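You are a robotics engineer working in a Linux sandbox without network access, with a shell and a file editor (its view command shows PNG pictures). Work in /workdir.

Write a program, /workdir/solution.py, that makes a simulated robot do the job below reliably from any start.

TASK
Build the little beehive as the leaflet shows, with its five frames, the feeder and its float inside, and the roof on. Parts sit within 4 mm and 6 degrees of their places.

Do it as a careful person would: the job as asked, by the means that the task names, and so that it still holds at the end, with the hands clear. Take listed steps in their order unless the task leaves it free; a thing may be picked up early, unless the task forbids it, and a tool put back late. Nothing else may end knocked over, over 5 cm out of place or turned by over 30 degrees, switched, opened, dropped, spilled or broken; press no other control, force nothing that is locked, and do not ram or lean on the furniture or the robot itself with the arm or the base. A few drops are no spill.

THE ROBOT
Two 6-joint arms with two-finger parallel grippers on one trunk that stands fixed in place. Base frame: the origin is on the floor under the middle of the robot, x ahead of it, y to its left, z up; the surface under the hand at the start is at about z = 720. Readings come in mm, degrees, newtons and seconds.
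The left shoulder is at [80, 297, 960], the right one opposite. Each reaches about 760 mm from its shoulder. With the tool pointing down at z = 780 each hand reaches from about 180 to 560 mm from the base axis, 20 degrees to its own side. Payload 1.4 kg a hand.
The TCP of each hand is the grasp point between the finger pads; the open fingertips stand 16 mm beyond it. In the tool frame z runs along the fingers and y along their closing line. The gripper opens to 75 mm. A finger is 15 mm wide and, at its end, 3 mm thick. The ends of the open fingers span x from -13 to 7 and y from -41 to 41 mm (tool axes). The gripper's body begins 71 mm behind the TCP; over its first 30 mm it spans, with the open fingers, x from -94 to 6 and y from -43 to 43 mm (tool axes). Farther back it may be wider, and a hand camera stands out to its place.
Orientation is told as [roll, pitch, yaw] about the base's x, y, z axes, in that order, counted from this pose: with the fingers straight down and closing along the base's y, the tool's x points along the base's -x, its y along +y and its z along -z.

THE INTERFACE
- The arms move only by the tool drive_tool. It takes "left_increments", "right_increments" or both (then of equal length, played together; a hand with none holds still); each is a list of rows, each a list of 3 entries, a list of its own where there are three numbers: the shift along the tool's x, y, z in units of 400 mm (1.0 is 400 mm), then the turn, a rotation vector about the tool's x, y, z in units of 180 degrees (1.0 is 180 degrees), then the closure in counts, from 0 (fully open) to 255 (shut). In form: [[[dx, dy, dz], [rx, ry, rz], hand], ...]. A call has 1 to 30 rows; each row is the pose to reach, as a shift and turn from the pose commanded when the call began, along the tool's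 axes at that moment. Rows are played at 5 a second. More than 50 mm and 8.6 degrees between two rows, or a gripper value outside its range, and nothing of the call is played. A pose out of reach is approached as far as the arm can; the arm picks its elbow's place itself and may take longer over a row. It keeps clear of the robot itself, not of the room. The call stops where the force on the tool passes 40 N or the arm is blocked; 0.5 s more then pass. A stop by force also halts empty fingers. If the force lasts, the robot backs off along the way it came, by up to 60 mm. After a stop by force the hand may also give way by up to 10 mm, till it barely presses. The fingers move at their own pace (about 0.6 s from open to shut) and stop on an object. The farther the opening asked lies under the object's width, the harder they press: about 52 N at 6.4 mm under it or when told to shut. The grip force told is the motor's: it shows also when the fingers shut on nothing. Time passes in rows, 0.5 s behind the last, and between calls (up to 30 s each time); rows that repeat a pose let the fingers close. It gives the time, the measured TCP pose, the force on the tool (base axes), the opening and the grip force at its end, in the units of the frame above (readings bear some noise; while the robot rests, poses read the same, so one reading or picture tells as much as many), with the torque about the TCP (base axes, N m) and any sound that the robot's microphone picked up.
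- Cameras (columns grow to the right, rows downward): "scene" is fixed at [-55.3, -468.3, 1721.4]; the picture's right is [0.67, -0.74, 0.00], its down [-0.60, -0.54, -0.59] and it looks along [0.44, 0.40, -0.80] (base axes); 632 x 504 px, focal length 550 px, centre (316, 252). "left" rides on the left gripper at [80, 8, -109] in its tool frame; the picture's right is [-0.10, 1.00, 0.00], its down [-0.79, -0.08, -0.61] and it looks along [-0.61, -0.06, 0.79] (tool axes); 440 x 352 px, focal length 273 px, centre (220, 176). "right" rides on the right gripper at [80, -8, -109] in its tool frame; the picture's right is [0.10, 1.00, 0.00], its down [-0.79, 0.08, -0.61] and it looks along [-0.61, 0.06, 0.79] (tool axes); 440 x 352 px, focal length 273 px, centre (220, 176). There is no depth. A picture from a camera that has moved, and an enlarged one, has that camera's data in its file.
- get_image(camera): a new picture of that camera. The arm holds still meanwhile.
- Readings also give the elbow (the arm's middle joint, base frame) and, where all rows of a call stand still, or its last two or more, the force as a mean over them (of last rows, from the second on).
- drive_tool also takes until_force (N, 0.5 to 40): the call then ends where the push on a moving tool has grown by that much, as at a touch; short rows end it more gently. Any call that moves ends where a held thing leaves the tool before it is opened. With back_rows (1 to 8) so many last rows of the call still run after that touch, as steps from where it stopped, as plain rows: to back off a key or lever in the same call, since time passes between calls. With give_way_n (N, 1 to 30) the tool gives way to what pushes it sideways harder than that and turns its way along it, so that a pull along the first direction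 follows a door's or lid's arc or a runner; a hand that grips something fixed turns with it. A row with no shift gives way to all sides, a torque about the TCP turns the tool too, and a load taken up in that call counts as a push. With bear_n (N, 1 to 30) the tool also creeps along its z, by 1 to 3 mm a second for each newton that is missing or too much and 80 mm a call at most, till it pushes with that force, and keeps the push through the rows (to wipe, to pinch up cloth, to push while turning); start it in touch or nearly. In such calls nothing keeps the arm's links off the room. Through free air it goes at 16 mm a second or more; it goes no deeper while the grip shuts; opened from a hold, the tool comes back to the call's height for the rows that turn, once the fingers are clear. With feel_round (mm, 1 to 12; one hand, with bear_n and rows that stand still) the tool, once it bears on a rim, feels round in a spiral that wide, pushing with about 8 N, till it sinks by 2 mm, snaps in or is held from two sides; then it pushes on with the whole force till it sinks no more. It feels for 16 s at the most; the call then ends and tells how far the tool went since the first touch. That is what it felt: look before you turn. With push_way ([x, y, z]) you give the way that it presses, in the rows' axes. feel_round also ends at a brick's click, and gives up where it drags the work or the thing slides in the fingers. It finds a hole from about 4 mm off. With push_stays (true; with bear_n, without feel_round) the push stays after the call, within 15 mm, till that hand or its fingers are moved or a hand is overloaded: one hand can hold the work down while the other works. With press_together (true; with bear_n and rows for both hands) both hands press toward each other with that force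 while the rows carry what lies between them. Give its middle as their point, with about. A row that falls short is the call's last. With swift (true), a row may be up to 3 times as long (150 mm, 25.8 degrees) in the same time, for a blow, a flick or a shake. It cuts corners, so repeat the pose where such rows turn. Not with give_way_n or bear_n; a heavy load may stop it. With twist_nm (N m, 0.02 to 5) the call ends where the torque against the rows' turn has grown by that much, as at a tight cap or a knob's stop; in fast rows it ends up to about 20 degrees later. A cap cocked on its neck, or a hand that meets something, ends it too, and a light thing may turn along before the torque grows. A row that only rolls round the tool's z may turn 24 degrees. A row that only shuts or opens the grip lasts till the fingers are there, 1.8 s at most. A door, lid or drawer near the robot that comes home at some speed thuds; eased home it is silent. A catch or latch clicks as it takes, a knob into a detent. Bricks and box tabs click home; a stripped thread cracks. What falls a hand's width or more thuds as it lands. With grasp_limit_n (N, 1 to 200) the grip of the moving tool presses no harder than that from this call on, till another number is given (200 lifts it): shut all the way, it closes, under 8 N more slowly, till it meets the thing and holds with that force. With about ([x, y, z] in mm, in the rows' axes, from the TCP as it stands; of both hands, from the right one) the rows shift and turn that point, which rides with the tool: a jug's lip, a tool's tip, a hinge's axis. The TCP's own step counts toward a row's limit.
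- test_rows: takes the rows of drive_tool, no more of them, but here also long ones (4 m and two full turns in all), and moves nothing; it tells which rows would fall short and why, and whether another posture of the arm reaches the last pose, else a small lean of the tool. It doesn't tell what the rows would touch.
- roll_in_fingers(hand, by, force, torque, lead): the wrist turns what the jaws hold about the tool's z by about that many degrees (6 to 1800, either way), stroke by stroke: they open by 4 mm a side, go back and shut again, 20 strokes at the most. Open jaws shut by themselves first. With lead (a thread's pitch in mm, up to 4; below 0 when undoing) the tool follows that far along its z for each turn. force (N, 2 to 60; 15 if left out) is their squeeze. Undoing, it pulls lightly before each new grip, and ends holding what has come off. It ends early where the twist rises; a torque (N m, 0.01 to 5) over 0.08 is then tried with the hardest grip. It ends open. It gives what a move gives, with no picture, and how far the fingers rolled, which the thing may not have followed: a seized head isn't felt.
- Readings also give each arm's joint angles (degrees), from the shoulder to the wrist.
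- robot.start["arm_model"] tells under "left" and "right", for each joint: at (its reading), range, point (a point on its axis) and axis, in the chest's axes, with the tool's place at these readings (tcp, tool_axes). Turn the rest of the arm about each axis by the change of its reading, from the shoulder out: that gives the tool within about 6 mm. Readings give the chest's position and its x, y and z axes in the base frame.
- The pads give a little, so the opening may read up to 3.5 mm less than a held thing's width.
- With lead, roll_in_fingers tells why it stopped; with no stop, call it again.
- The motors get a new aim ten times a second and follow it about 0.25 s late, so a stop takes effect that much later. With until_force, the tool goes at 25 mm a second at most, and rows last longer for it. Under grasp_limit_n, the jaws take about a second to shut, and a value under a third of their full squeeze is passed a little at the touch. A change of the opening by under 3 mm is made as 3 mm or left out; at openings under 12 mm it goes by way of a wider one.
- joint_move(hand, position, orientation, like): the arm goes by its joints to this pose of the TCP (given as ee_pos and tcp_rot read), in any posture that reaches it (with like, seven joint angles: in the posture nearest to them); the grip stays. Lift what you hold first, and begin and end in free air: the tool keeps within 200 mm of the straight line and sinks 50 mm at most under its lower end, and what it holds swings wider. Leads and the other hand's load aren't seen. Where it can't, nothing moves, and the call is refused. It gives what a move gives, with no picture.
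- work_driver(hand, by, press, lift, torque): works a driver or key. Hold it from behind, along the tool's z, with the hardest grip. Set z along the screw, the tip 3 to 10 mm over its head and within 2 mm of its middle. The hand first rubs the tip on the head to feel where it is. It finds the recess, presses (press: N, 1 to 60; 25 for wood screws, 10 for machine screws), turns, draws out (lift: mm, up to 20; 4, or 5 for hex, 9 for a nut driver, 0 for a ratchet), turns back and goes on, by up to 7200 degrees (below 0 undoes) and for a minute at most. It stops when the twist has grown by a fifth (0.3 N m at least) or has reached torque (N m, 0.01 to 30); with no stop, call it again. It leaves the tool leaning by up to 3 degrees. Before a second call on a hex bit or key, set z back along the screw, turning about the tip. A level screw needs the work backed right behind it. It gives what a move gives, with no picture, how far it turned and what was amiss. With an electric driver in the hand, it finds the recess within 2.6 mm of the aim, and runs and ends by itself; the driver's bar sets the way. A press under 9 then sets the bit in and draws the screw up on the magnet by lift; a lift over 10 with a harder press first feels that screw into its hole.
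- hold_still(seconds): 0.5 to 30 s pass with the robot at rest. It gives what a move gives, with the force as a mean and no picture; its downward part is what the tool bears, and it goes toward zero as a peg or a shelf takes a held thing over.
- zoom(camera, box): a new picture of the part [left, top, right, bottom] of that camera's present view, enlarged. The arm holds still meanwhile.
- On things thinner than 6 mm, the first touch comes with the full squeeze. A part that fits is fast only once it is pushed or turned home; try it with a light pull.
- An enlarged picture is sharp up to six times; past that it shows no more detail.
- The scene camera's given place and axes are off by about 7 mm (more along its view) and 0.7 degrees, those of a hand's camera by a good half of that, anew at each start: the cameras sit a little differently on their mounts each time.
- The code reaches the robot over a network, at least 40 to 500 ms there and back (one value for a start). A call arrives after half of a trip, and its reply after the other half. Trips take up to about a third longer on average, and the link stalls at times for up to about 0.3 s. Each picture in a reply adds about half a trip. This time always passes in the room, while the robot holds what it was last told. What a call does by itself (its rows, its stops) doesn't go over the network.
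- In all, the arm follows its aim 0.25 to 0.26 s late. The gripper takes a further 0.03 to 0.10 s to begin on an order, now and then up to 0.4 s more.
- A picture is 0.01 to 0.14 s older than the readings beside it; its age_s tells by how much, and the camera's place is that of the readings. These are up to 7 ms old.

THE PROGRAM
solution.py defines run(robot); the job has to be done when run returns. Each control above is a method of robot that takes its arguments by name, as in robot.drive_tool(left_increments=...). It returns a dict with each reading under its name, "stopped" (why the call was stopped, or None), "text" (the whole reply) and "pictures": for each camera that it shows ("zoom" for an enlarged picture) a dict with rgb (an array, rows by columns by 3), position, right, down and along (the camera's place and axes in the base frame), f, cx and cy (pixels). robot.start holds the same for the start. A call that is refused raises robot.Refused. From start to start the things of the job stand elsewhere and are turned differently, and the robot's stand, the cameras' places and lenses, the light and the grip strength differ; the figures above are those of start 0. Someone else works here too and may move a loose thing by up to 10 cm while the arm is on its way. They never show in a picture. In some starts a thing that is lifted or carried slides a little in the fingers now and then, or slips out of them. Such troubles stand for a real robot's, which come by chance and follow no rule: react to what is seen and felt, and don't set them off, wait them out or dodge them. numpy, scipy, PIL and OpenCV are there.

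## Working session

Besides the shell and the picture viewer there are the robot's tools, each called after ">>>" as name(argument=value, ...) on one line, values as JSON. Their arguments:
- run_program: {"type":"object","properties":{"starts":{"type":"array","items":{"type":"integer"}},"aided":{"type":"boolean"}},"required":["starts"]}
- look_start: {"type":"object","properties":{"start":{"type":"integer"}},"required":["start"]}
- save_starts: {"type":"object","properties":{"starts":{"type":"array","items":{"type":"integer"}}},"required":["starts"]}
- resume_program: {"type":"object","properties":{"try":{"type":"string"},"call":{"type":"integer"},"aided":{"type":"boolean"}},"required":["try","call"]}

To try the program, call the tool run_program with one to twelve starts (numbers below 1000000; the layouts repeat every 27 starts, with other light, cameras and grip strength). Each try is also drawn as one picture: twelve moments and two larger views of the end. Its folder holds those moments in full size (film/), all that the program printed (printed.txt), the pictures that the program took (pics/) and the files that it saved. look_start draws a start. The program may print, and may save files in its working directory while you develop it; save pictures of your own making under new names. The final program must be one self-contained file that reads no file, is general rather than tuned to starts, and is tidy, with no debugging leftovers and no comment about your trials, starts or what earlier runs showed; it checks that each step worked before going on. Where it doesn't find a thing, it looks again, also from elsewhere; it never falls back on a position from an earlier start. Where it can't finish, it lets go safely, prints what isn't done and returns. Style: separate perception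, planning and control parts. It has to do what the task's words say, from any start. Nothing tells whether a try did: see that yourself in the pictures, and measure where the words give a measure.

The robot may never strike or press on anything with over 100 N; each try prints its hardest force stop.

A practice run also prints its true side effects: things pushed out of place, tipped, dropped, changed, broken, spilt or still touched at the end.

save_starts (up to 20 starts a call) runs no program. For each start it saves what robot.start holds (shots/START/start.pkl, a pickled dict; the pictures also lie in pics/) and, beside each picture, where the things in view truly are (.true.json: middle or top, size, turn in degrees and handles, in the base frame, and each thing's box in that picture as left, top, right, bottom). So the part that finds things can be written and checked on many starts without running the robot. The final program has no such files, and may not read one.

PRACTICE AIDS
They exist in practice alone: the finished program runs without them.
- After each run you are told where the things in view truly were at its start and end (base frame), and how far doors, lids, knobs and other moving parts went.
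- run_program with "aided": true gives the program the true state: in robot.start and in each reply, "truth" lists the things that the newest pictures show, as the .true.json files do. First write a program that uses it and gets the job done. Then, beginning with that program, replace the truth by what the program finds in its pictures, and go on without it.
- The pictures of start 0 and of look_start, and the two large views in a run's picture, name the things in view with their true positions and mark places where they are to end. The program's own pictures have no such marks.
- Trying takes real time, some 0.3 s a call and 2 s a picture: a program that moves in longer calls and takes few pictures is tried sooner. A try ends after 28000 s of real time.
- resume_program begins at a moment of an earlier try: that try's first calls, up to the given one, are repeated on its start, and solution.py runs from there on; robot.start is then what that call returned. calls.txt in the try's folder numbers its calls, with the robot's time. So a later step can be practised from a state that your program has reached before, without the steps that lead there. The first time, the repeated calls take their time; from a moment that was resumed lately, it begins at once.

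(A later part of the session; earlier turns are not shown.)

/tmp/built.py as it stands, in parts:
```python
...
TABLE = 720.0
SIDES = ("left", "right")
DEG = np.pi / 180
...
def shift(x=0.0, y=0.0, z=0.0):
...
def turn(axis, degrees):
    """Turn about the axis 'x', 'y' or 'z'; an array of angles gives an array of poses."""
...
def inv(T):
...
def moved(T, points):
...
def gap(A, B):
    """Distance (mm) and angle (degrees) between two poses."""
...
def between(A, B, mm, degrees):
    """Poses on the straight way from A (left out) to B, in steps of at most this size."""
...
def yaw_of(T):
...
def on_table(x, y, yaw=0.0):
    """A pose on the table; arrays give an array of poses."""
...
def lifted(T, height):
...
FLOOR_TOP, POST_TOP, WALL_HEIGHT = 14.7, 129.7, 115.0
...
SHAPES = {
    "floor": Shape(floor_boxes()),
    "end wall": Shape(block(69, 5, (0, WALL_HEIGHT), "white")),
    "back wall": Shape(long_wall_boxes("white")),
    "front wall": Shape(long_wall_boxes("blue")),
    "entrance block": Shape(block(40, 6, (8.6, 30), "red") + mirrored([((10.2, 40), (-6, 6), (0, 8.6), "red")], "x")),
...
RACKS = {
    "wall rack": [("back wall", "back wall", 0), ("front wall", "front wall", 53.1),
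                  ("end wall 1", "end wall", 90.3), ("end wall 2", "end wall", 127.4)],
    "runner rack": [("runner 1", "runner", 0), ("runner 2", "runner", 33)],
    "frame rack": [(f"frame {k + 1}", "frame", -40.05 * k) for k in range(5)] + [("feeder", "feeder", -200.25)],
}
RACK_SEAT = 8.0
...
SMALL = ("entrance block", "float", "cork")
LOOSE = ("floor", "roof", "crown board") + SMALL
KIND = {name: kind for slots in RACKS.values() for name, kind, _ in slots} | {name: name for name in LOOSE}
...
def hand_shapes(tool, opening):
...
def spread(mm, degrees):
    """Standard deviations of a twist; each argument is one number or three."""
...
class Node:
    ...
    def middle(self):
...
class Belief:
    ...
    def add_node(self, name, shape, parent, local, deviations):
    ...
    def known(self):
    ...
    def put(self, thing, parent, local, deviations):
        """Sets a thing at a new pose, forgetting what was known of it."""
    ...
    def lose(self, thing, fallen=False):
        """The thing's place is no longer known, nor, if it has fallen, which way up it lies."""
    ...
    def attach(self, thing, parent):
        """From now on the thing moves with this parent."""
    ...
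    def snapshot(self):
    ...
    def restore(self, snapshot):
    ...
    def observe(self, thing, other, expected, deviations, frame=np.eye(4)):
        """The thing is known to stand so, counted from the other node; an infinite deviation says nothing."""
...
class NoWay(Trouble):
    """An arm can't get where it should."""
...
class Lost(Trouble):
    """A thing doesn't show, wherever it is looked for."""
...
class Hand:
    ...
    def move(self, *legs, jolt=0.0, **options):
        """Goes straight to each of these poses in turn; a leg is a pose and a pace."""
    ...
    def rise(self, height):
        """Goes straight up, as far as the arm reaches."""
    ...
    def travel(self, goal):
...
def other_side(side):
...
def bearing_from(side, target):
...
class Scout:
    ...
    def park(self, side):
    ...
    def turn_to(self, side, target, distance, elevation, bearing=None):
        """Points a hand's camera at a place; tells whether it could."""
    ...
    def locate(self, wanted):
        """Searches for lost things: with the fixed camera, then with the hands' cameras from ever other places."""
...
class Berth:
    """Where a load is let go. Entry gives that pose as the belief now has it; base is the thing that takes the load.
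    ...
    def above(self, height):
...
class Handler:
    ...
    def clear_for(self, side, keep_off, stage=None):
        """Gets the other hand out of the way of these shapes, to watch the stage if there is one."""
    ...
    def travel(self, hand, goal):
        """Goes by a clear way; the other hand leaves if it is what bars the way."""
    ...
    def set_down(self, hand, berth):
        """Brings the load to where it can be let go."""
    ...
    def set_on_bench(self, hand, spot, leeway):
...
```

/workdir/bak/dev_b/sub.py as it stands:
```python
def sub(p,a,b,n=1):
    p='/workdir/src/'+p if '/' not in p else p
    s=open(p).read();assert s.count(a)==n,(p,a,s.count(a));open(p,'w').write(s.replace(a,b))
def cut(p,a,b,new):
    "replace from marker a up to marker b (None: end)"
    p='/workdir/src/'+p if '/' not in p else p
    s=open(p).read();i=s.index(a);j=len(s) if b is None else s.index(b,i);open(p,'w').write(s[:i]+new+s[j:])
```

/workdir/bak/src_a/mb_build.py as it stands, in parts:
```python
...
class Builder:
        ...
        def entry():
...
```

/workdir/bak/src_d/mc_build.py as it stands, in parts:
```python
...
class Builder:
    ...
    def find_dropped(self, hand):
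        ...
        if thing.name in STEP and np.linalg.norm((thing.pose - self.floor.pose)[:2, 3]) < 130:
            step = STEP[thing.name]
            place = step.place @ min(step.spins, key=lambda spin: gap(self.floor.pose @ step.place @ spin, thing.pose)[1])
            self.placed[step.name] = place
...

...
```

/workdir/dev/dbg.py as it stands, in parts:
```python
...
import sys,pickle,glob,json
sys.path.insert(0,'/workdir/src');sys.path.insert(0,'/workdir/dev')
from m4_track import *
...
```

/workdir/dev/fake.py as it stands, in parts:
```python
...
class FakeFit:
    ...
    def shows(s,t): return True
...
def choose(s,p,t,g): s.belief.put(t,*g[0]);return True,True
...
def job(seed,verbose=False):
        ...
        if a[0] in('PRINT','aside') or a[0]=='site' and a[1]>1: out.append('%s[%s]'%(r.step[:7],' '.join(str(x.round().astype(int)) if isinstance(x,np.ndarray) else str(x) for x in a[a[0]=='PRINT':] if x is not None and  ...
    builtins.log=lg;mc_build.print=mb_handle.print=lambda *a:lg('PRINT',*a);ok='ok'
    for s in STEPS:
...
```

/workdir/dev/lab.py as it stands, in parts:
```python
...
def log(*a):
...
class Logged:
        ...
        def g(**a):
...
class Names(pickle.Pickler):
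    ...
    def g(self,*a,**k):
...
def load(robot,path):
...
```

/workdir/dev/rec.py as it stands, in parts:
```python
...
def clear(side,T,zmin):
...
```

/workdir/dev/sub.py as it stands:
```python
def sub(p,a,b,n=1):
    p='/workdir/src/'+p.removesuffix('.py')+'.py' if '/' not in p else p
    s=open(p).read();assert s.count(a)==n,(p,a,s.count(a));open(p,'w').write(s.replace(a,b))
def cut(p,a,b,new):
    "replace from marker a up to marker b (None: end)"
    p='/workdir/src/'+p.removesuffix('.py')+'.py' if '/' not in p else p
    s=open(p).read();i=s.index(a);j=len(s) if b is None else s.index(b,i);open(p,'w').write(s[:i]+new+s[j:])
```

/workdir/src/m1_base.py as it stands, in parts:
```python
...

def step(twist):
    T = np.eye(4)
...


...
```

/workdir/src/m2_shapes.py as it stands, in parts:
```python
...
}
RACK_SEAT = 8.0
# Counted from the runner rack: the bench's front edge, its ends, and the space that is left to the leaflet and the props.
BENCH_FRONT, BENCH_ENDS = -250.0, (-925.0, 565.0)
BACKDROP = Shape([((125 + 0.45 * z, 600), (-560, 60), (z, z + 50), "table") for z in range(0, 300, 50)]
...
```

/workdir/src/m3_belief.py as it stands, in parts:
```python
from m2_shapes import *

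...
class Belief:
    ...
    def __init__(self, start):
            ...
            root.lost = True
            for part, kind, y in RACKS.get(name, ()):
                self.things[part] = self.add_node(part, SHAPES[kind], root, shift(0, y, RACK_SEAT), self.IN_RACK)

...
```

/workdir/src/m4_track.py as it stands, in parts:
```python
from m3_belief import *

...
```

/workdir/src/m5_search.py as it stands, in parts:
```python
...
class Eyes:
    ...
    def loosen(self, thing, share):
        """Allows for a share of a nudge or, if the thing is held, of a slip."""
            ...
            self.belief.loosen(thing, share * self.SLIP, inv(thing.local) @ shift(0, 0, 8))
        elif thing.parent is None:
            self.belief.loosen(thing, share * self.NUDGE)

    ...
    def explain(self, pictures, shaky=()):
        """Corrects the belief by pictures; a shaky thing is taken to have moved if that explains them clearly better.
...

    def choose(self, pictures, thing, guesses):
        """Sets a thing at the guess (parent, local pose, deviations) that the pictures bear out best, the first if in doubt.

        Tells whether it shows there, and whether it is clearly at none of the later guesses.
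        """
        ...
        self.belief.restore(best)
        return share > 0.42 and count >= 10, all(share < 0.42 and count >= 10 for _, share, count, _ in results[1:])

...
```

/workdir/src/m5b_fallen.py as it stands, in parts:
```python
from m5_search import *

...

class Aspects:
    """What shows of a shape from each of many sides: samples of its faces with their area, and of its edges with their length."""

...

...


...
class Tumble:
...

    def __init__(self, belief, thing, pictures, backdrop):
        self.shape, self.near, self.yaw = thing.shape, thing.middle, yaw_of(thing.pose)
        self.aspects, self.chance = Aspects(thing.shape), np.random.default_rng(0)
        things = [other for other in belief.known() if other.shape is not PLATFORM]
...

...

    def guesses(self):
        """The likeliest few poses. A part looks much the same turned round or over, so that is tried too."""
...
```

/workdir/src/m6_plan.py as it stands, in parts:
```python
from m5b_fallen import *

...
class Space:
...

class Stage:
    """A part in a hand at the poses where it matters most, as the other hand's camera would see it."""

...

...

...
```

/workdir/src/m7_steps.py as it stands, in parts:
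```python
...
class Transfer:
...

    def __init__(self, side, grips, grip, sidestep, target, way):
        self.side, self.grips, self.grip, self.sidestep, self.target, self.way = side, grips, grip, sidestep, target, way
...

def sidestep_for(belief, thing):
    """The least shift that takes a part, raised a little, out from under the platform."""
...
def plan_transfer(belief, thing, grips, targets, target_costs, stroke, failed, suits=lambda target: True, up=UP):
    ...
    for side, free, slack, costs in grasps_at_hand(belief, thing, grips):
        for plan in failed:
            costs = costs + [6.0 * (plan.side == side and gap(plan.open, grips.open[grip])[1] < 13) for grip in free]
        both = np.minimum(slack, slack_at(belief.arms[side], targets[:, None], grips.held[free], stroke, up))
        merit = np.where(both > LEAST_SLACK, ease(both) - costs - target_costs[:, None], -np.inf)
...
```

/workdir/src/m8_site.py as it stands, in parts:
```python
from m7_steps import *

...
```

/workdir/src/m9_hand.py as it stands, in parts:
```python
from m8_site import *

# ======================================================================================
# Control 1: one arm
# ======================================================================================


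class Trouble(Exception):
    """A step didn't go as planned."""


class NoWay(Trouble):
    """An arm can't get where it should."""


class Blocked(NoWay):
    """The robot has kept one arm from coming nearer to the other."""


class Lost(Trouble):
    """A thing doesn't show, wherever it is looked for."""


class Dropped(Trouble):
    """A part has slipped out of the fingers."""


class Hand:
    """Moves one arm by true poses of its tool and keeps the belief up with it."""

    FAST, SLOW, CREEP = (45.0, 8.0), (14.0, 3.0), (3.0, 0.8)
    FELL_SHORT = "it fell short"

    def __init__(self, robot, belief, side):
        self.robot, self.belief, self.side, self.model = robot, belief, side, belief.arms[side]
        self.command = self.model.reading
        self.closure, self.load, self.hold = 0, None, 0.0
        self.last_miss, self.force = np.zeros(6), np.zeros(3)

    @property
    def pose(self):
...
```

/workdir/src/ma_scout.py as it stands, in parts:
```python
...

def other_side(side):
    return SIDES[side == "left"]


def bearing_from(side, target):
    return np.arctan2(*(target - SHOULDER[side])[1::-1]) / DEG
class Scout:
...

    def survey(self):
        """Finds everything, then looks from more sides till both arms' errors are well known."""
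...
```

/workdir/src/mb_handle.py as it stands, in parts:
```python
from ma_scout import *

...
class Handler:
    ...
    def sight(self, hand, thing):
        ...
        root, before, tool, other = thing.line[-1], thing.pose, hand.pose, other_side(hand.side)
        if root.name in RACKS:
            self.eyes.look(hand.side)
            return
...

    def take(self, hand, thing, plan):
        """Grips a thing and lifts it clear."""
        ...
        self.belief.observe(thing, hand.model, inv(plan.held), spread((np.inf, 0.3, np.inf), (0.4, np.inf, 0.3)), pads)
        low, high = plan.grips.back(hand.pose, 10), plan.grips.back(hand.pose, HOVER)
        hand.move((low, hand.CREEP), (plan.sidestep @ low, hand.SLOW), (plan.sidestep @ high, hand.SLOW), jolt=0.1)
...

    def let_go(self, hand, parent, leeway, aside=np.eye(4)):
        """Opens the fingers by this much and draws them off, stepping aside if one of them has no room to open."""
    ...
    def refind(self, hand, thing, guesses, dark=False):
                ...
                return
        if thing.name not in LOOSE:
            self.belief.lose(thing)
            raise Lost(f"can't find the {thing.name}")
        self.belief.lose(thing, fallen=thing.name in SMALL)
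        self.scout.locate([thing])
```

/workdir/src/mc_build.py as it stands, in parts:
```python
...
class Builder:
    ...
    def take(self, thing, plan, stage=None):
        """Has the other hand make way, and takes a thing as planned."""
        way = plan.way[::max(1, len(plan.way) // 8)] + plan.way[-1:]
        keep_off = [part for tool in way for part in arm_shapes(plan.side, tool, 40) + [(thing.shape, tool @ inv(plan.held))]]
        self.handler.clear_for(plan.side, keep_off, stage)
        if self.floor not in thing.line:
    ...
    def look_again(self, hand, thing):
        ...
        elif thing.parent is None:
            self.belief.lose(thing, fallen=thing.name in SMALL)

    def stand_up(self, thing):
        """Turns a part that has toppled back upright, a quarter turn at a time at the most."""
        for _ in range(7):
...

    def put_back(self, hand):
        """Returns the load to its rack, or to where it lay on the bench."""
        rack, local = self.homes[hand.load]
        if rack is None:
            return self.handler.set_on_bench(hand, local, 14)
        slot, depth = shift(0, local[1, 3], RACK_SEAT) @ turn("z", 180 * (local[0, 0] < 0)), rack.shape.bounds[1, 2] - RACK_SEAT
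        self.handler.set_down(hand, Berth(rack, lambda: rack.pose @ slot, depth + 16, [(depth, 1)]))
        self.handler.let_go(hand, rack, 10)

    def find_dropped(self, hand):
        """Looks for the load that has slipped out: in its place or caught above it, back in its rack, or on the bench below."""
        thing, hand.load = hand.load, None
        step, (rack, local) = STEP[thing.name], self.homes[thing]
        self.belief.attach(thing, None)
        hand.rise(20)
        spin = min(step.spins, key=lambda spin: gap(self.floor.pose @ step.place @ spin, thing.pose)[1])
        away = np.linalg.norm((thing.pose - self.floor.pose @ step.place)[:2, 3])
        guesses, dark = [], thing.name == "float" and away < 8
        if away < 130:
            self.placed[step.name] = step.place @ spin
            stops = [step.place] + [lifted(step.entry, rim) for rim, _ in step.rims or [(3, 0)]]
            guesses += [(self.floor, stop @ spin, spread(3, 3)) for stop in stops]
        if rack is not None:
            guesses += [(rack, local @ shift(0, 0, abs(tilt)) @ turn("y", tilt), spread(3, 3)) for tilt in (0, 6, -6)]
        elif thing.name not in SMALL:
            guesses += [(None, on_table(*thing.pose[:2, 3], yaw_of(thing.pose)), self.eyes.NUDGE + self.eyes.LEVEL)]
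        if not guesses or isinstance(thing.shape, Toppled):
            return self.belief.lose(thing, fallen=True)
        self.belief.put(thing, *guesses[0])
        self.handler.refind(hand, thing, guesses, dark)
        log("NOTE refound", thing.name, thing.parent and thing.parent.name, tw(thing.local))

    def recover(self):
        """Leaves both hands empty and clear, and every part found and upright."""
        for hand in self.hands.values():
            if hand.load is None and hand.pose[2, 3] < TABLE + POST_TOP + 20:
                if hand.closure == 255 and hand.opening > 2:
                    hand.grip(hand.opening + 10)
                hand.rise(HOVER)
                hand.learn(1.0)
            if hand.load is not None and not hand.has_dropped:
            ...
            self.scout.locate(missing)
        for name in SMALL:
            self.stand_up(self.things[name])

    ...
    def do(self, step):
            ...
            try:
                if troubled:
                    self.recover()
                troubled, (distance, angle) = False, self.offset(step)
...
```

```bash
cd /workdir; python3 - <<'E'
import sys;sys.path.insert(0,'/workdir/dev')
from sub import *
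sub('m2_shapes',"RACK_SEAT = 8.0\n","RACK_SEAT = 8.0\nSLOTS = {name: (rack, shift(0, y, RACK_SEAT)) for rack, slots in RACKS.items() for name, _, y in slots}\n")
sub('m3_belief','''            for part, kind, y in RACKS.get(name, ()):
                self.things[part] = self.add_node(part, SHAPES[kind], root, shift(0, y, RACK_SEAT), self.IN_RACK)''',
'''            for part, kind, _ in RACKS.get(name, ()):
                self.things[part] = self.add_node(part, SHAPES[kind], root, SLOTS[part][1], self.IN_RACK)''')
sub('m5_search',"def choose(self, pictures, thing, guesses):","def choose(self, pictures, thing, guesses, least=0.42):")
sub('m5_search',"Tells whether it shows there, and whether","Tells whether it shows there, by this share of its edges at least, and whether")
sub('m5_search',"return share > 0.42 and count >= 10, all(","return share > least and count >= 10, all(")

# ---- perception
sub('m5b_fallen','''class Aspects:''','''class Standpoint:
    """Where a camera stood for a picture, so that the picture can be used after the camera has moved on."""

    def __init__(self, camera):
        self.name, self.pose = camera.name, camera.pose

    @staticmethod
    def jacobian(size):
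        return np.zeros((6, size))


class Aspects:''')
sub('m5b_fallen','''    def __init__(self, belief, thing, pictures, backdrop):
        self.shape, self.near, self.yaw''','''    def __init__(self, belief, thing, pictures, backdrop):
        self.belief, self.thing, self.pictures = belief, thing, pictures
        self.shape, self.near, self.yaw''')
sub('m5b_fallen',"    def guesses(self):","    def _guesses(self):")
open('/workdir/src/m5b_fallen.py','a').write('''
    def find(self, eyes):
        """Sets the part where its edges show best, and the parts beside it as it has made them lean; tells whether it shows."""
        thing, before, found = self.thing, self.belief.snapshot(), []
        if eyes.choose(self.pictures, thing, [(None, pose, spread(2, 3)) for pose in self._guesses()], 0.56)[0]:
            for other in self.belief.known():
                if other.parent and other.parent.name in RACKS and other.shape.distance(moved(inv(other.pose) @ thing.pose, thing.shape.points)).min() < 12:
                    leaning = [other.local] + [SLOTS[other.name][1] @ shift(0, 0, 2) @ turn("x", lean) for lean in (-11, 11)]
                    eyes.choose(self.pictures, other, [(other.parent, pose, spread(0.7, (2, 0.3, 0.3))) for pose in leaning])
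                    found.append((other, other.parent, other.local, spread(0.7, (1, 0.3, 0.3))))
            upturned = KIND[thing.name] == "end wall" and thing.local[2, 2] < 0
            found.append((thing, None, thing.local @ shift(0, 0, upturned * WALL_HEIGHT) @ turn("x", upturned * 180), spread(1.2, 1.2)))
        self.belief.restore(before)  # the pictures have been counted once already
        for place in found:
            self.belief.put(*place)
        return bool(found)
''')

# ---- planning
open('/workdir/src/m8b_rescue.py','w').write('''from m8_site import *

# ======================================================================================
# Planning 4: bringing a fallen part back to its rack. It is taken wherever the fingers
# get at it, and passed from hand to hand till it is held so that it goes into its slot.
# ======================================================================================


def top_spots(z, spacing):
    return [shift(k * spacing, 0, z) for k in range(-2, 3)]


def end_spots(x, heights):
    return [shift(sign * x, 0, z) @ turn("y", 90 * sign) for sign in (-1, 1) for z in heights]


def face_spots(places, tips, z, faces=(-1, 1)):
    """Spots for fingers that come at a face, with their tips so far short of the part's middle plane."""
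    return [shift(x, face * tips, z) @ turn("x", -90 * face) for x in places for face in faces]


# Where a kind of part can be held, and its width there; its top edge comes first.
HOLDS = {
    "end wall": [(10, top_spots(101, 26)), (10, end_spots(55, (20, 58, 95)))],
    "runner": [(3.8, top_spots(22, 30)), (3.8, end_spots(78, [10])), (30, face_spots((-60, -30, 30, 60), -2.2, 15))],
    "frame": [(14, top_spots(83, 27)), (20, end_spots(45, (20, 45, 68))), (7.5, face_spots((-64, 64), -3, 89.2))],
    "feeder": [(22, top_spots(80, 22)), (22, end_spots(42, (20, 45, 68))), (7.3, face_spots((-64, 64), -3, 89.2))],
}
HOLDS["back wall"] = HOLDS["front wall"] = [(10, top_spots(101, 40)), (10, end_spots(85, (20, 48))),
                                            (20, face_spots((-75, -40, 40, 75), 7.5, 77.9, [-1]))]


@functools.cache
def rescue_grips(kind, hold, margin, room):
    """The grips at one of a kind's holds. A runner's thin edges would swivel in the corners of leaning fingers."""
    width, spots = HOLDS[kind][hold]
    return Grips(width, width + margin, spots, leans=(-5, 0, 5) if width == 30 else range(-45, 46, 15), slant=True, room=room)


class Slot:
    """A part's slot in its rack: the poses in which the part fits it, its depth, and the stroke that leads into it."""

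    def __init__(self, belief, thing):
        name, local = SLOTS[thing.name]
        self.belief, self.thing, self.rack = belief, thing, belief.things[name]
        self.seats = local @ STEP[thing.name].spins
        self.depth = self.rack.shape.bounds[1, 2] - RACK_SEAT
        self.stroke = self.depth + 16

    def slack(self, side, grasps):
        """For each seat and grasp: the slack that an arm has on the way in."""
        return slack_at(self.belief.arms[side], (self.rack.pose @ self.seats)[:, None], grasps, self.stroke)

    def seat_for(self, side, grasp, width):
        """The seat (rack axes) at which a hand can best let the part go, or None."""
        space, slack = Space(self.belief, side, width + 10, ignore=[self.thing]).alone(), self.slack(side, grasp[None])[:, 0]
        fitting = (k for k in np.argsort(-slack) if slack[k] > LEAST_SLACK and space.room(self.rack.pose @ self.seats[k] @ grasp, 3) > 0)
        return next((self.seats[k] for k in fitting), None)


def meeting_poses(shape):
    """Poses for a part in the free air between the two arms."""
    x, y, z, yaw, pitch, roll = (g.ravel() for g in np.meshgrid((340, 420), (-120, 0, 120), (970, 1040), range(0, 360, 15),
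                                                                range(-40, 41, 20), range(-75, 76, 25)))
    poses = turn("z", yaw) @ turn("y", pitch) @ turn("x", roll)
    poses[:, :3, 3] = np.c_[x, y, z] - poses[:, :3, :3] @ shape.middle
    return poses


def plan_hand_over(slot, giver, grasp, width):
    """Where a hand with this grasp should offer a part, and the grips and the grip by which the other takes it; or None."""
    belief, thing, taker = slot.belief, slot.thing, other_side(giver)
    grips, poses = rescue_grips(KIND[thing.name], 0, 22, 1.5), meeting_poses(thing.shape)
    apart = np.array([clearance(moved(tool, hand_points(grips.opening)), hand_shapes(grasp, width + 16), 75) for tool in grips.held])
    giving = np.minimum(*(belief.arms[giver].slack(poses @ grasp @ shift(0, 0, -back)) for back in (0, HOVER)))
    poses, giving = poses[giving > 6], giving[giving > 6]
    taking = np.minimum(*(belief.arms[taker].slack(poses[:, None] @ grips.held @ shift(0, 0, -back)) for back in (0, HOVER)))
    both, placing = np.minimum(giving[:, None], taking), slot.slack(taker, grips.held).max(0)
    merit = ease(both) + np.clip(placing, -4, 10) + apart / 6 - grips.costs
    merit[(both < 6) | (apart < Space.ARM_GAP + 10)] = -np.inf
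    offering = Space(belief, giver, width, thing, grasp).alone()
    fetching = Space(belief, taker, grips.opening, ignore=[thing])
    for k, grip in zip(*np.unravel_index(np.argsort(-merit, axis=None)[:400], merit.shape)):
        fetching.other_arm = arm_shapes(giver, poses[k] @ grasp, width)
        if merit[k, grip] > -np.inf and offering.room(poses[k] @ grasp) > 30:
            if all(fetching.room(grips.back(poses[k] @ grips.held[grip], back)) > 10 for back in (0, HOVER)):
                return poses[k], grips, grip
    return None


def plan_rescue(slot, failed):
    """The best way to take a fallen part up, unlike the failed ways: roomy, and if possible straight to its slot; or None."""
    belief, thing, kind, options = slot.belief, slot.thing, KIND[slot.thing.name], []
    for hold, (cost, margin, room) in itertools.product(range(len(HOLDS[kind])), ((0, 18, 1.5), (5, 10, -1), (16, 8, -3.5))):
        grips = rescue_grips(kind, hold, margin, room)
        for side, free, slack, costs in grasps_at_hand(belief, thing, grips):
            direct = np.clip(2 * slot.slack(side, grips.held[free]).max(0), 0, 12)
            off_middle = np.linalg.norm(grips.held[free, :3, 3] - thing.shape.middle, axis=1)
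            merit = ease(np.minimum(slack, belief.arms[side].slack(lifted(thing.pose @ grips.held[free], HOVER)))) + direct - costs - off_middle / 25
            options += [(merit[k] - cost - repeats(failed, side, grips.open[grip]), side, grips, grip) for k, grip in enumerate(free)]
    for _, side, grips, grip in sorted(options, key=lambda option: -option[0])[:30]:
        if slot.seat_for(side, grips.held[grip], grips.width) is not None or plan_hand_over(slot, side, grips.held[grip], grips.width):
            return Transfer(side, grips, grip)
    return None
''')
sub('m9_hand',"from m8_site import *","from m8b_rescue import *")
sub('ma_scout','''def other_side(side):
    return SIDES[side == "left"]


''','')
sub('m1_base','''def step(twist):''','''def other_side(side):
    return SIDES[side == "left"]


def step(twist):''')
sub('m7_steps',"def __init__(self, side, grips, grip, sidestep, target, way):","def __init__(self, side, grips, grip, sidestep=np.eye(4), target=0, way=()):")
sub('m7_steps','''        for plan in failed:
            costs = costs + [6.0 * (plan.side == side and gap(plan.open, grips.open[grip])[1] < 13) for grip in free]
''','''        costs = costs + [repeats(failed, side, tool) for tool in grips.open[free]]
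''')
sub('m7_steps','''def sidestep_for(''','''def repeats(failed, side, tool):
    """The cost of a grip for being like those of the failed transfers."""
    return sum(6.0 * (plan.side == side and gap(plan.open, tool)[1] < 13) for plan in failed)


def sidestep_for(''')

# ---- control
sub('ma_scout','''    def survey(self):''','''    def _keep(self, camera, around=None):
        """A picture that has corrected the belief and stays of use when its camera has moved on."""
        picture = self.eyes.take(camera, around)
        self.eyes.explain([picture])
        picture.camera = Standpoint(picture.camera)
        return picture

    def trace(self, thing):
        """Searches for a part from a rack that has fallen, in pictures from ever more sides."""
        spot = np.r_[thing.middle[:2], TABLE + 40]
        nearer = SIDES[int(spot[1] < 0)]
        for side in SIDES:
            self.park(side)
        pictures = [self._keep("scene", spot + 170 * np.array([(1, 1, 0.3), (-1, -1, -0.3), (1, -1, 0), (-1, 1, 0)]))]
        for side, distance, aside in ((nearer, 400, 60), (nearer, 520, 100), (other_side(nearer), 520, 40)):
            self.park(other_side(side))
            self.hands[side].grip(75)
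            for elevation, bearing in ((80, 0), (50, aside), (50, -aside)):
                if self.turn_to(side, spot, distance, elevation, bearing_from(side, spot) + bearing):
                    pictures.append(self._keep(side))
            if Tumble(self.belief, thing, pictures, surroundings(self.belief)[1:]).find(self.eyes):
                log("NOTE traced", thing.name, thing.middle, "tilt %.0f" % (np.arccos(thing.pose[2, 2]) / DEG))
                return
        raise Lost(f"can't find the {thing.name}")

    def survey(self):''')
sub('mb_handle',"        if root.name in RACKS:\n            self.eyes.look(hand.side)","        if root.name not in LOOSE:\n            self.eyes.look(hand.side)")
cut('mb_handle','''    def take(self, hand, thing, plan):''','''        low, high = plan.grips.back''','''    def hold(self, hand, thing, plan):
        """Grips a thing, which from then on is this hand's load."""
        self.grasp(hand, thing, plan.open, plan.grips)
        self.belief.attach(thing, hand.model)
        hand.load, hand.hold = thing, hand.opening
        pads, skew = plan.held @ shift(0, 0, 10), gap(plan.open, plan.held)[1]
        self.belief.loosen(thing, spread(np.array([0.7, 1.5, 0.7]) + skew / 8, np.array([1, 0.7, 1]) + skew / 4), pads)
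        self.belief.observe(thing, hand.model, inv(plan.held), spread((np.inf, 0.3, np.inf), (0.4, np.inf, 0.3)), pads)

    def take(self, hand, thing, plan):
        """Grips a thing and lifts it clear."""
        self.hold(hand, thing, plan)
''')
sub('mb_handle','''    def let_go(self,''','''    def hand_over(self, giver, taker, slot):
        """Passes the load to the other hand, which takes it by its top edge."""
        thing, meeting = giver.load, plan_hand_over(slot, giver.side, inv(giver.load.local), giver.opening)
        if meeting is None:
            raise NoWay(f"no way to pass the {thing.name} on")
        pose, grips, grip = meeting
        log("NOTE hand over", giver.side, tw(pose), tw(grips.held[grip]))
        self.clear_for(giver.side, ())
        giver.travel(pose @ inv(thing.local))
        self.eyes.explain(self.pictures(giver, thing), [thing])
        try:
            self.hold(taker, thing, Transfer(taker.side, grips, grip))
        except Missed:
            taker.move((grips.back(taker.pose, HOVER), taker.SLOW))
            self.eyes.loosen(thing, 0.5)
            raise
        giver.load = None
        giver.grip(giver.hold + 16, (grips.back(giver.pose, HOVER), giver.SLOW))
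        self.eyes.explain([self.eyes.take(side) for side in SIDES], [thing])
        log("in hand", taker.opening, tw(inv(grips.held[grip]) @ inv(thing.local)))

    def let_go(self,''')
sub('mb_handle','''        if thing.name not in LOOSE:
            self.belief.lose(thing)
            raise Lost(f"can't find the {thing.name}")
        self.belief.lose(thing, fallen=thing.name in SMALL)
        self.scout.locate([thing])''','''        self.belief.put(thing, *guesses[0])
        self.belief.lose(thing, fallen=thing.name in SMALL)''')

cut('mc_build','''        elif thing.parent is None:
            self.belief.lose(thing, fallen=thing.name in SMALL)''','''    def stand_up''','''        else:
            self.belief.lose(thing, fallen=thing.name in SMALL)

''')
cut('mc_build','''    def put_back(self, hand):''','''    def find_dropped''','''    def put_back(self, hand):
        """Returns the load to where it lay on the bench, or to its rack, by way of the other hand if need be."""
        thing = hand.load
        if thing.name in LOOSE:
            return self.handler.set_on_bench(hand, self.homes[thing][1], 14)
        slot = Slot(self.belief, thing)
        for _ in range(4):
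            grasp = inv(thing.local)
            seat = slot.seat_for(hand.side, grasp, hand.opening)
            if seat is not None:
                break
            giver, hand = hand, self.hands[other_side(hand.side)]
            self.handler.hand_over(giver, hand, slot)
        else:
            raise NoWay(f"no way to put the {thing.name} back")
        berth = Berth(slot.rack, lambda: slot.rack.pose @ seat, slot.stroke, [(slot.depth, 1)])
        moments = [berth.above(slot.depth), berth.entry()]
        way = between(hand.pose, lifted(moments[0] @ grasp, 100), 60, 30) + [pose @ grasp for pose in moments]
        self.handler.clear_for(hand.side, room_for(hand.side, way, thing, grasp), Stage(self.belief, hand.side, thing, grasp, moments, hand.opening))
        self.handler.set_down(hand, berth)
        self.handler.let_go(hand, slot.rack, 10)
        self.belief.loosen(thing, self.belief.IN_RACK)

    def rescue(self, thing):
        """Brings a part that has fallen back to its rack, unless it has come to rest in its slot or in its place."""
        step, slot = STEP[thing.name], Slot(self.belief, thing)
        for parent, seat in [(slot.rack, seat) for seat in slot.seats] + [(self.floor, place) for place in step.place @ step.spins]:
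            if (np.array(gap(parent.pose @ seat, thing.pose)) < (4, 4)).all():
                self.placed[thing.name] = seat
                return self.belief.attach(thing, parent)
        plan = plan_rescue(slot, self.failed)
        if plan is None:
            raise Lost(f"no way to take up the {thing.name} as it lies")
        log("NOTE rescue", thing.name, plan.side, plan.grips.width, plan.grips.opening, tw(plan.held))
        hand = self.hands[plan.side]
        self.handler.clear_for(plan.side, ())
        self.failed.append(plan)
        try:
            self.handler.hold(hand, thing, plan)
        except Missed:
            hand.move((plan.grips.back(hand.pose, HOVER), hand.SLOW))
            self.belief.lose(thing)
            raise
        hand.move((lifted(hand.pose, 10), hand.CREEP), jolt=0.1)
        hand.rise(HOVER)
        self.eyes.explain(self.handler.pictures(hand, thing), [thing])
        log("in hand", hand.opening, tw(inv(plan.held) @ inv(thing.local)))
        for other in self.belief.known():
            if other.parent and other.parent.name in RACKS and other.local[2, 2] < np.cos(2 * DEG):  # it rights itself, now that it is free
                self.belief.put(other, other.parent, SLOTS[other.name][1], spread(0.7, (2, 0.1, 0.1)))
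        self.put_back(hand)

''')
cut('mc_build','''        if rack is not None:
            guesses += [(rack''','''        self.belief.put(thing, *guesses[0])''','''        if thing.name in SLOTS:
            rack, before = self.things[SLOTS[thing.name][0]], self.belief.snapshot()
            seat = min(Slot(self.belief, thing).seats, key=lambda seat: gap(rack.pose @ seat, thing.pose)[1])
            guesses += [(rack, seat @ shift(0, 0, abs(tilt)) @ turn("y", tilt), spread(3, 3)) for tilt in (0, 6, -6)]
            self.belief.put(thing, *guesses[0])
            if not self.eyes.choose(self.handler.pictures(hand, thing, thorough=True), thing, guesses, 0.68)[0]:
                self.belief.restore(before)
                self.belief.lose(thing)
            log("NOTE refound", thing.name, thing.lost, thing.parent and thing.parent.name, tw(thing.local))
            return
        if thing.name not in SMALL:
            guesses += [(None, on_table(*thing.pose[:2, 3], yaw_of(thing.pose)), self.eyes.NUDGE + self.eyes.LEVEL)]
        if not guesses or isinstance(thing.shape, Toppled):
            return self.belief.lose(thing, fallen=True)
''')
sub('mc_build',"        step, (rack, local) = STEP[thing.name], self.homes[thing]\n","        step = STEP[thing.name]\n")
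sub('mc_build','''        for name in SMALL:
            self.stand_up''','''        for thing in map(self.things.get, SLOTS):
            if thing.lost:
                self.scout.trace(thing)
            if thing.parent is None:
                self.rescue(thing)
        for name in SMALL:
            self.stand_up''')
sub('mc_build',"                if troubled:\n","                if troubled or self.things[step.name].lost:\n")
sub('mc_build','''        way = plan.way[::max(1, len(plan.way) // 8)] + plan.way[-1:]
        keep_off = [part for tool in way for part in arm_shapes(plan.side, tool, 40) + [(thing.shape, tool @ inv(plan.held))]]
''','''        keep_off = room_for(plan.side, plan.way[::max(1, len(plan.way) // 8)] + plan.way[-1:], thing, plan.held)
''')
sub('m6_plan','''class Stage:''','''def room_for(side, way, thing, grasp):
    """What an arm and its load take up along a way."""
    return [part for tool in way for part in arm_shapes(side, tool, 40) + [(thing.shape, tool @ inv(grasp))]]


class Stage:''')
E
grep -n "homes" src/*.py dev/*.py | grep -v "^dev/t[0-9]" | cut -c1-220; cat dev/fake.py
```

```text
src/mc_build.py:17:        self.homes = {}  # for each part taken: its parent and local pose when it last stood outside the hive
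src/mc_build.py:70:            self.homes[thing] = thing.parent, thing.local
src/mc_build.py:273:            self.homes[thing], thing.fallen = (None, spot), True
src/mc_build.py:285:            return self.handler.set_on_bench(hand, self.homes[thing][1], 14)
dev/drop.py:29:    if T and np.linalg.norm(T[-1]['centre']-moved(B.homes[thing][0].pose@B.homes[thing][1],thing.shape.middle))<9: B.belief.put(thing,*B.homes[thing],spread(2,2))
dev/fs3.py:13:        B.belief.restore(before);B.belief.put(thing,None,g,spread(1,1.5));mates=[t for t in B.belief.known() if t.parent is B.homes[thing][0]]
"fake.py 'seeds': whole job on a kinematic robot with perfect sight; seeds <14 are real layouts, others mixed at random"
from lab import *
import m5_search,m9_hand
LAY={0:(475,370,(484,187,179),(434,-365,111),(557,755,158),(309,352,83),(348,-11,87),(317,80)),
1:(525,220,(493,47,-81),(501,-523,0),(494,624,47),(337,242,118),(354,-188,128),(379,-272)),
2:(475,370,(422,183,97),(467,-373,83),(513,765,152),(291,600,76),(291,-266,68),(279,21)),
3:(425,320,(405,141,170),(469,-437,159),(574,742,25),(230,274,112),(276,-260,18),(224,-64)),
4:(425,320,(440,144,-95),(507,-397,149),(474,719,162),(240,375,27),(282,-68,34),(243,-163)),
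5:(375,170,(312,15,-86),(446,-585,10),(442,559,63),(193,360,149),(247,-288,90),(489,-77)),
7:(475,170,(466,-29,178),(459,-542,93),(500,566,128),(296,374,107),(285,4,83),(375,-320)),
8:(375,220,(419,46,-100),(261,-518,100),(373,632,35),(186,230,114),(215,-296,151),(189,-32)),
10:(525,220,(539,45,-83),(533,-466,173),(456,598,8),(321,324,87),(335,-220,65),(343,103)),
11:(475,270,(470,98,-95),(393,-457,67),(458,654,38),(276,157,50),(378,-124,101),(311,-133)),
12:(425,320,(377,170,-18),(428,-424,152),(415,719,64),(255,539,88),(319,-147,-1),(294,-18)),
13:(375,320,(372,140,-88),(400,-424,116),(331,718,96),(205,145,99),(262,-97,132),(232,-186))}
MORE={18:(475,320,(398,175,0),(505,-421,60),(502,695,168),(550,560,4),(301,-84,58),(330,-20))}
def lay_out(b,seed):
    if seed==1018: LAY[18]=MORE[18];r=lay_out(b,18);del LAY[18];return r
    rng=np.random.default_rng(seed);K=list(LAY)
    X,Y=LAY[seed][:2] if seed in LAY else (rng.choice([375,375,425,475,525]),rng.choice([170,220,270,320,370]))
    put=lambda n,*p:b.put(b.things[n],None,on_table(*p),spread(.1,.1))
    put('runner rack',X,Y);put('wall rack',X,Y+83.1);put('frame rack',X+30,Y-342.3)
    for j,n in enumerate(LOOSE):
        for _ in range(999):
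            if seed in LAY: put(n,*LAY[seed][2+j]);break
            L=LAY[rng.choice(K)];p=L[2+j];b.things[n].lost=True;O=bystanders(b,None);s=(6,6) if n=='floor' else (10,40)
            put(n,p[0]-L[0]+X+rng.normal()*s[0],p[1]-L[1]+Y+rng.normal()*s[1],p[2]+rng.normal()*3+180*rng.integers(2) if n=='floor' else rng.uniform(0,180))
            P=moved(b.things[n].pose,SKIN[b.things[n].shape])[:,:2]
            if min(ground_distance(P,o).min() for o in O)>(3 if n=='floor' else 20) and b.things[n].middle[0]>max(182,X-206) and P[:,0].min()>X-245 and (n=='floor' or min(np.linalg.norm(b.things[n].middle[:2]-SHOULDER[k][:2]) for k in SIDES)<685): break
    return X,Y
class FakeFit:
    pictures=[None]
    def denies(s,t): return False
    def shows(s,t): return True
    def seen(s,t): return .9,99
class Fake:
    class Refused(Exception): pass
    def __init__(s,start): s.start=start;s.n=0;s.cmd={k:tool_reading(start,k) for k in SIDES};s.open={k:75. for k in SIDES};s.truth=[];s.hits={}
    def drive_tool(s,**a):
        s.n+=1;side='left' if 'left_increments' in a else 'right';rows=a[side+'_increments'];c0=last=s.cmd[side];b=s.B.belief;arm=b.arms[side];h=s.B.hands[side];old=arm.reading
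        assert 1<=len(rows)<=30
        for r in rows:
            T=c0@step(np.r_[np.array(r[0])*400,np.array(r[1])*np.pi]);d,an=gap(last,T);assert d<50 and an<8.6,(d,an);last=T
            if d>1:
                arm.reading=T;arm.refresh();sp=h.space();sl=slack(joint_angles(side,T))
                if sl<-.5: s.hit('limit',sl)
                if clearance(moved(T,sp.bare_hand),TRUNK,5)<0: s.hit('body',clearance(moved(T,sp.bare_hand),TRUNK,5))
                if clearance(sp.points(arm.pose),sp.other_arm,50)<47: s.hit('ARM',clearance(sp.points(arm.pose),sp.other_arm,50)-47)
                if h.load is not None and h.load.corners[:,2].min()<TABLE+3 and room_to_ends(b,h.load.corners)<5: s.hit('END',room_to_ends(b,h.load.corners))
                if not(h.closure==255 and h.load is None):
                    v=sp.room(arm.pose,1) if h.load is None else min(clearance(sp.points(arm.pose),sp.fixed[1:],1)+(0 if d>15 else 30),clearance(sp.points(arm.pose),sp.other_arm,1))
                    if v<-2.5: s.hit(blame(b,sp,arm.pose),v)
        s.cmd[side]=arm.reading=last;arm.refresh();want=75*(1-rows[-1][2]/255)
        if h.load is not None and want<1: want=s.open[side]
        elif want<1:
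            K=b.known();w=s.open[side]/2;sh=[(t.shape,t.pose) for t in K];P=[[moved(arm.pose,(x,g*w,z)) for x in(-5,0,5) for z in(2,8,12,15)] for g in(-1,1)]
            want=max(0,2*w-sum(min(cast(sh,p,-g*arm.pose[None,:3,1])[0][0] for p in Q) for g,Q in zip((-1,1),P))-.8)
            if want>2 and s.plan_w: want=s.plan_w-.8
        arm.reading=old;arm.refresh();s.open[side]=want
        R=(last@inv(DOWN))[:3,:3];rpy=np.array([np.arctan2(R[2,1],R[2,2]),-np.arcsin(R[2,0]),np.arctan2(R[1,0],R[0,0])])/DEG
        return {side+'_ee_pos':last[:3,3],side+'_tcp_rot':rpy,side+'_grip_width':want,side+'_force':[0,0,0],'stopped':None,'text':''}
    def hit(s,k,v):
        if k=='backdrop/load' and s.step in('roof','crown board') and v>-25: return
        if s.step.startswith('runner') and 'wall/hand' in k and v>-3.6: return
        key=(k,s.step,*[f.name for f in traceback.extract_stack() if 'src' in f.filename][-5:-2]);s.hits[key]=min(s.hits.get(key,0),round(float(v)))
def choose(s,p,t,g): s.belief.put(t,*g[0]);return True,True
Eyes.take=lambda *a,**k:None;Eyes.explain=lambda *a,**k:FakeFit();Eyes.choose=choose
_grasp=Handler.grasp
def grasp(s,hand,thing,tool,grips): hand.robot.plan_w=grips.width;_grasp(s,hand,thing,tool,grips);hand.robot.plan_w=0
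Handler.grasp=grasp
def setup(seed):
    LIVE[0]=False;st=list(LAY)[seed%len(LAY)] if seed not in LAY else seed
    r=ROBOT[0]=Fake(pickle.load(open(f'/workdir/shots/{st}/start.pkl','rb')));B=r.B=Builder(r);r.plan_w=0;r.step=''
    fs=sorted(glob.glob('/workdir/runs/02[34]_start%d/cp*.pkl'%st),key=lambda f:int(f.split('cp')[-1][:-4]));old=pickle.load(open(fs[1],'rb'))[1].belief
    for k in SIDES:
        a=B.belief.arms[k];a.errors=old.arms[k].errors;a.base.local=old.arms[k].base.local;r.cmd[k]=a.reading=B.hands[k].command=a.command_for(PARKED[k]);a.refresh()
    return B,r,lay_out(B.belief,seed)
def job(seed,verbose=False):
    B,r,XY=setup(seed);out=[];t0=time.time();b=B.belief
    def lg(*a):
        if verbose and a[0] not in('reach','align','pushed','down','in hand','placed'): log(*a)
        if a[0] in('PRINT','aside') or a[0]=='site' and a[1]>1: out.append('%s[%s]'%(r.step[:7],' '.join(str(x.round().astype(int)) if isinstance(x,np.ndarray) else str(x) for x in a[a[0]=='PRINT':] if x is not None and not isinstance(x,list))))
    builtins.log=lg;mc_build.print=mb_handle.print=lambda *a:lg('PRINT',*a);ok='ok'
    for s in STEPS:
        r.step=s.name
        try: B.do(s)
        except Trouble as e: wire(B,None);pickle.dump(B,open(f'/tmp/fail{seed}.pkl','wb'));ok='FAIL %s %s'%(s.name,np.r_[b.things[s.name].pose[:2,3],yaw_of(b.things[s.name].pose)].round());break
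    out=[o for k,o in enumerate(out) if o not in out[:k]]
    print(seed,ok,'%d,%d'%XY,'%.0fs'%(time.time()-t0),r.n,*(out if ok!='ok' or verbose or r.hits or 'all' in sys.argv else [o for o in out if 'site' not in o and 'aside ' not in o]),r.hits or '',flush=True)
    return B
if __name__=='__main__':
    for seed in eval(sys.argv[1]): job(seed,'v' in sys.argv)
```

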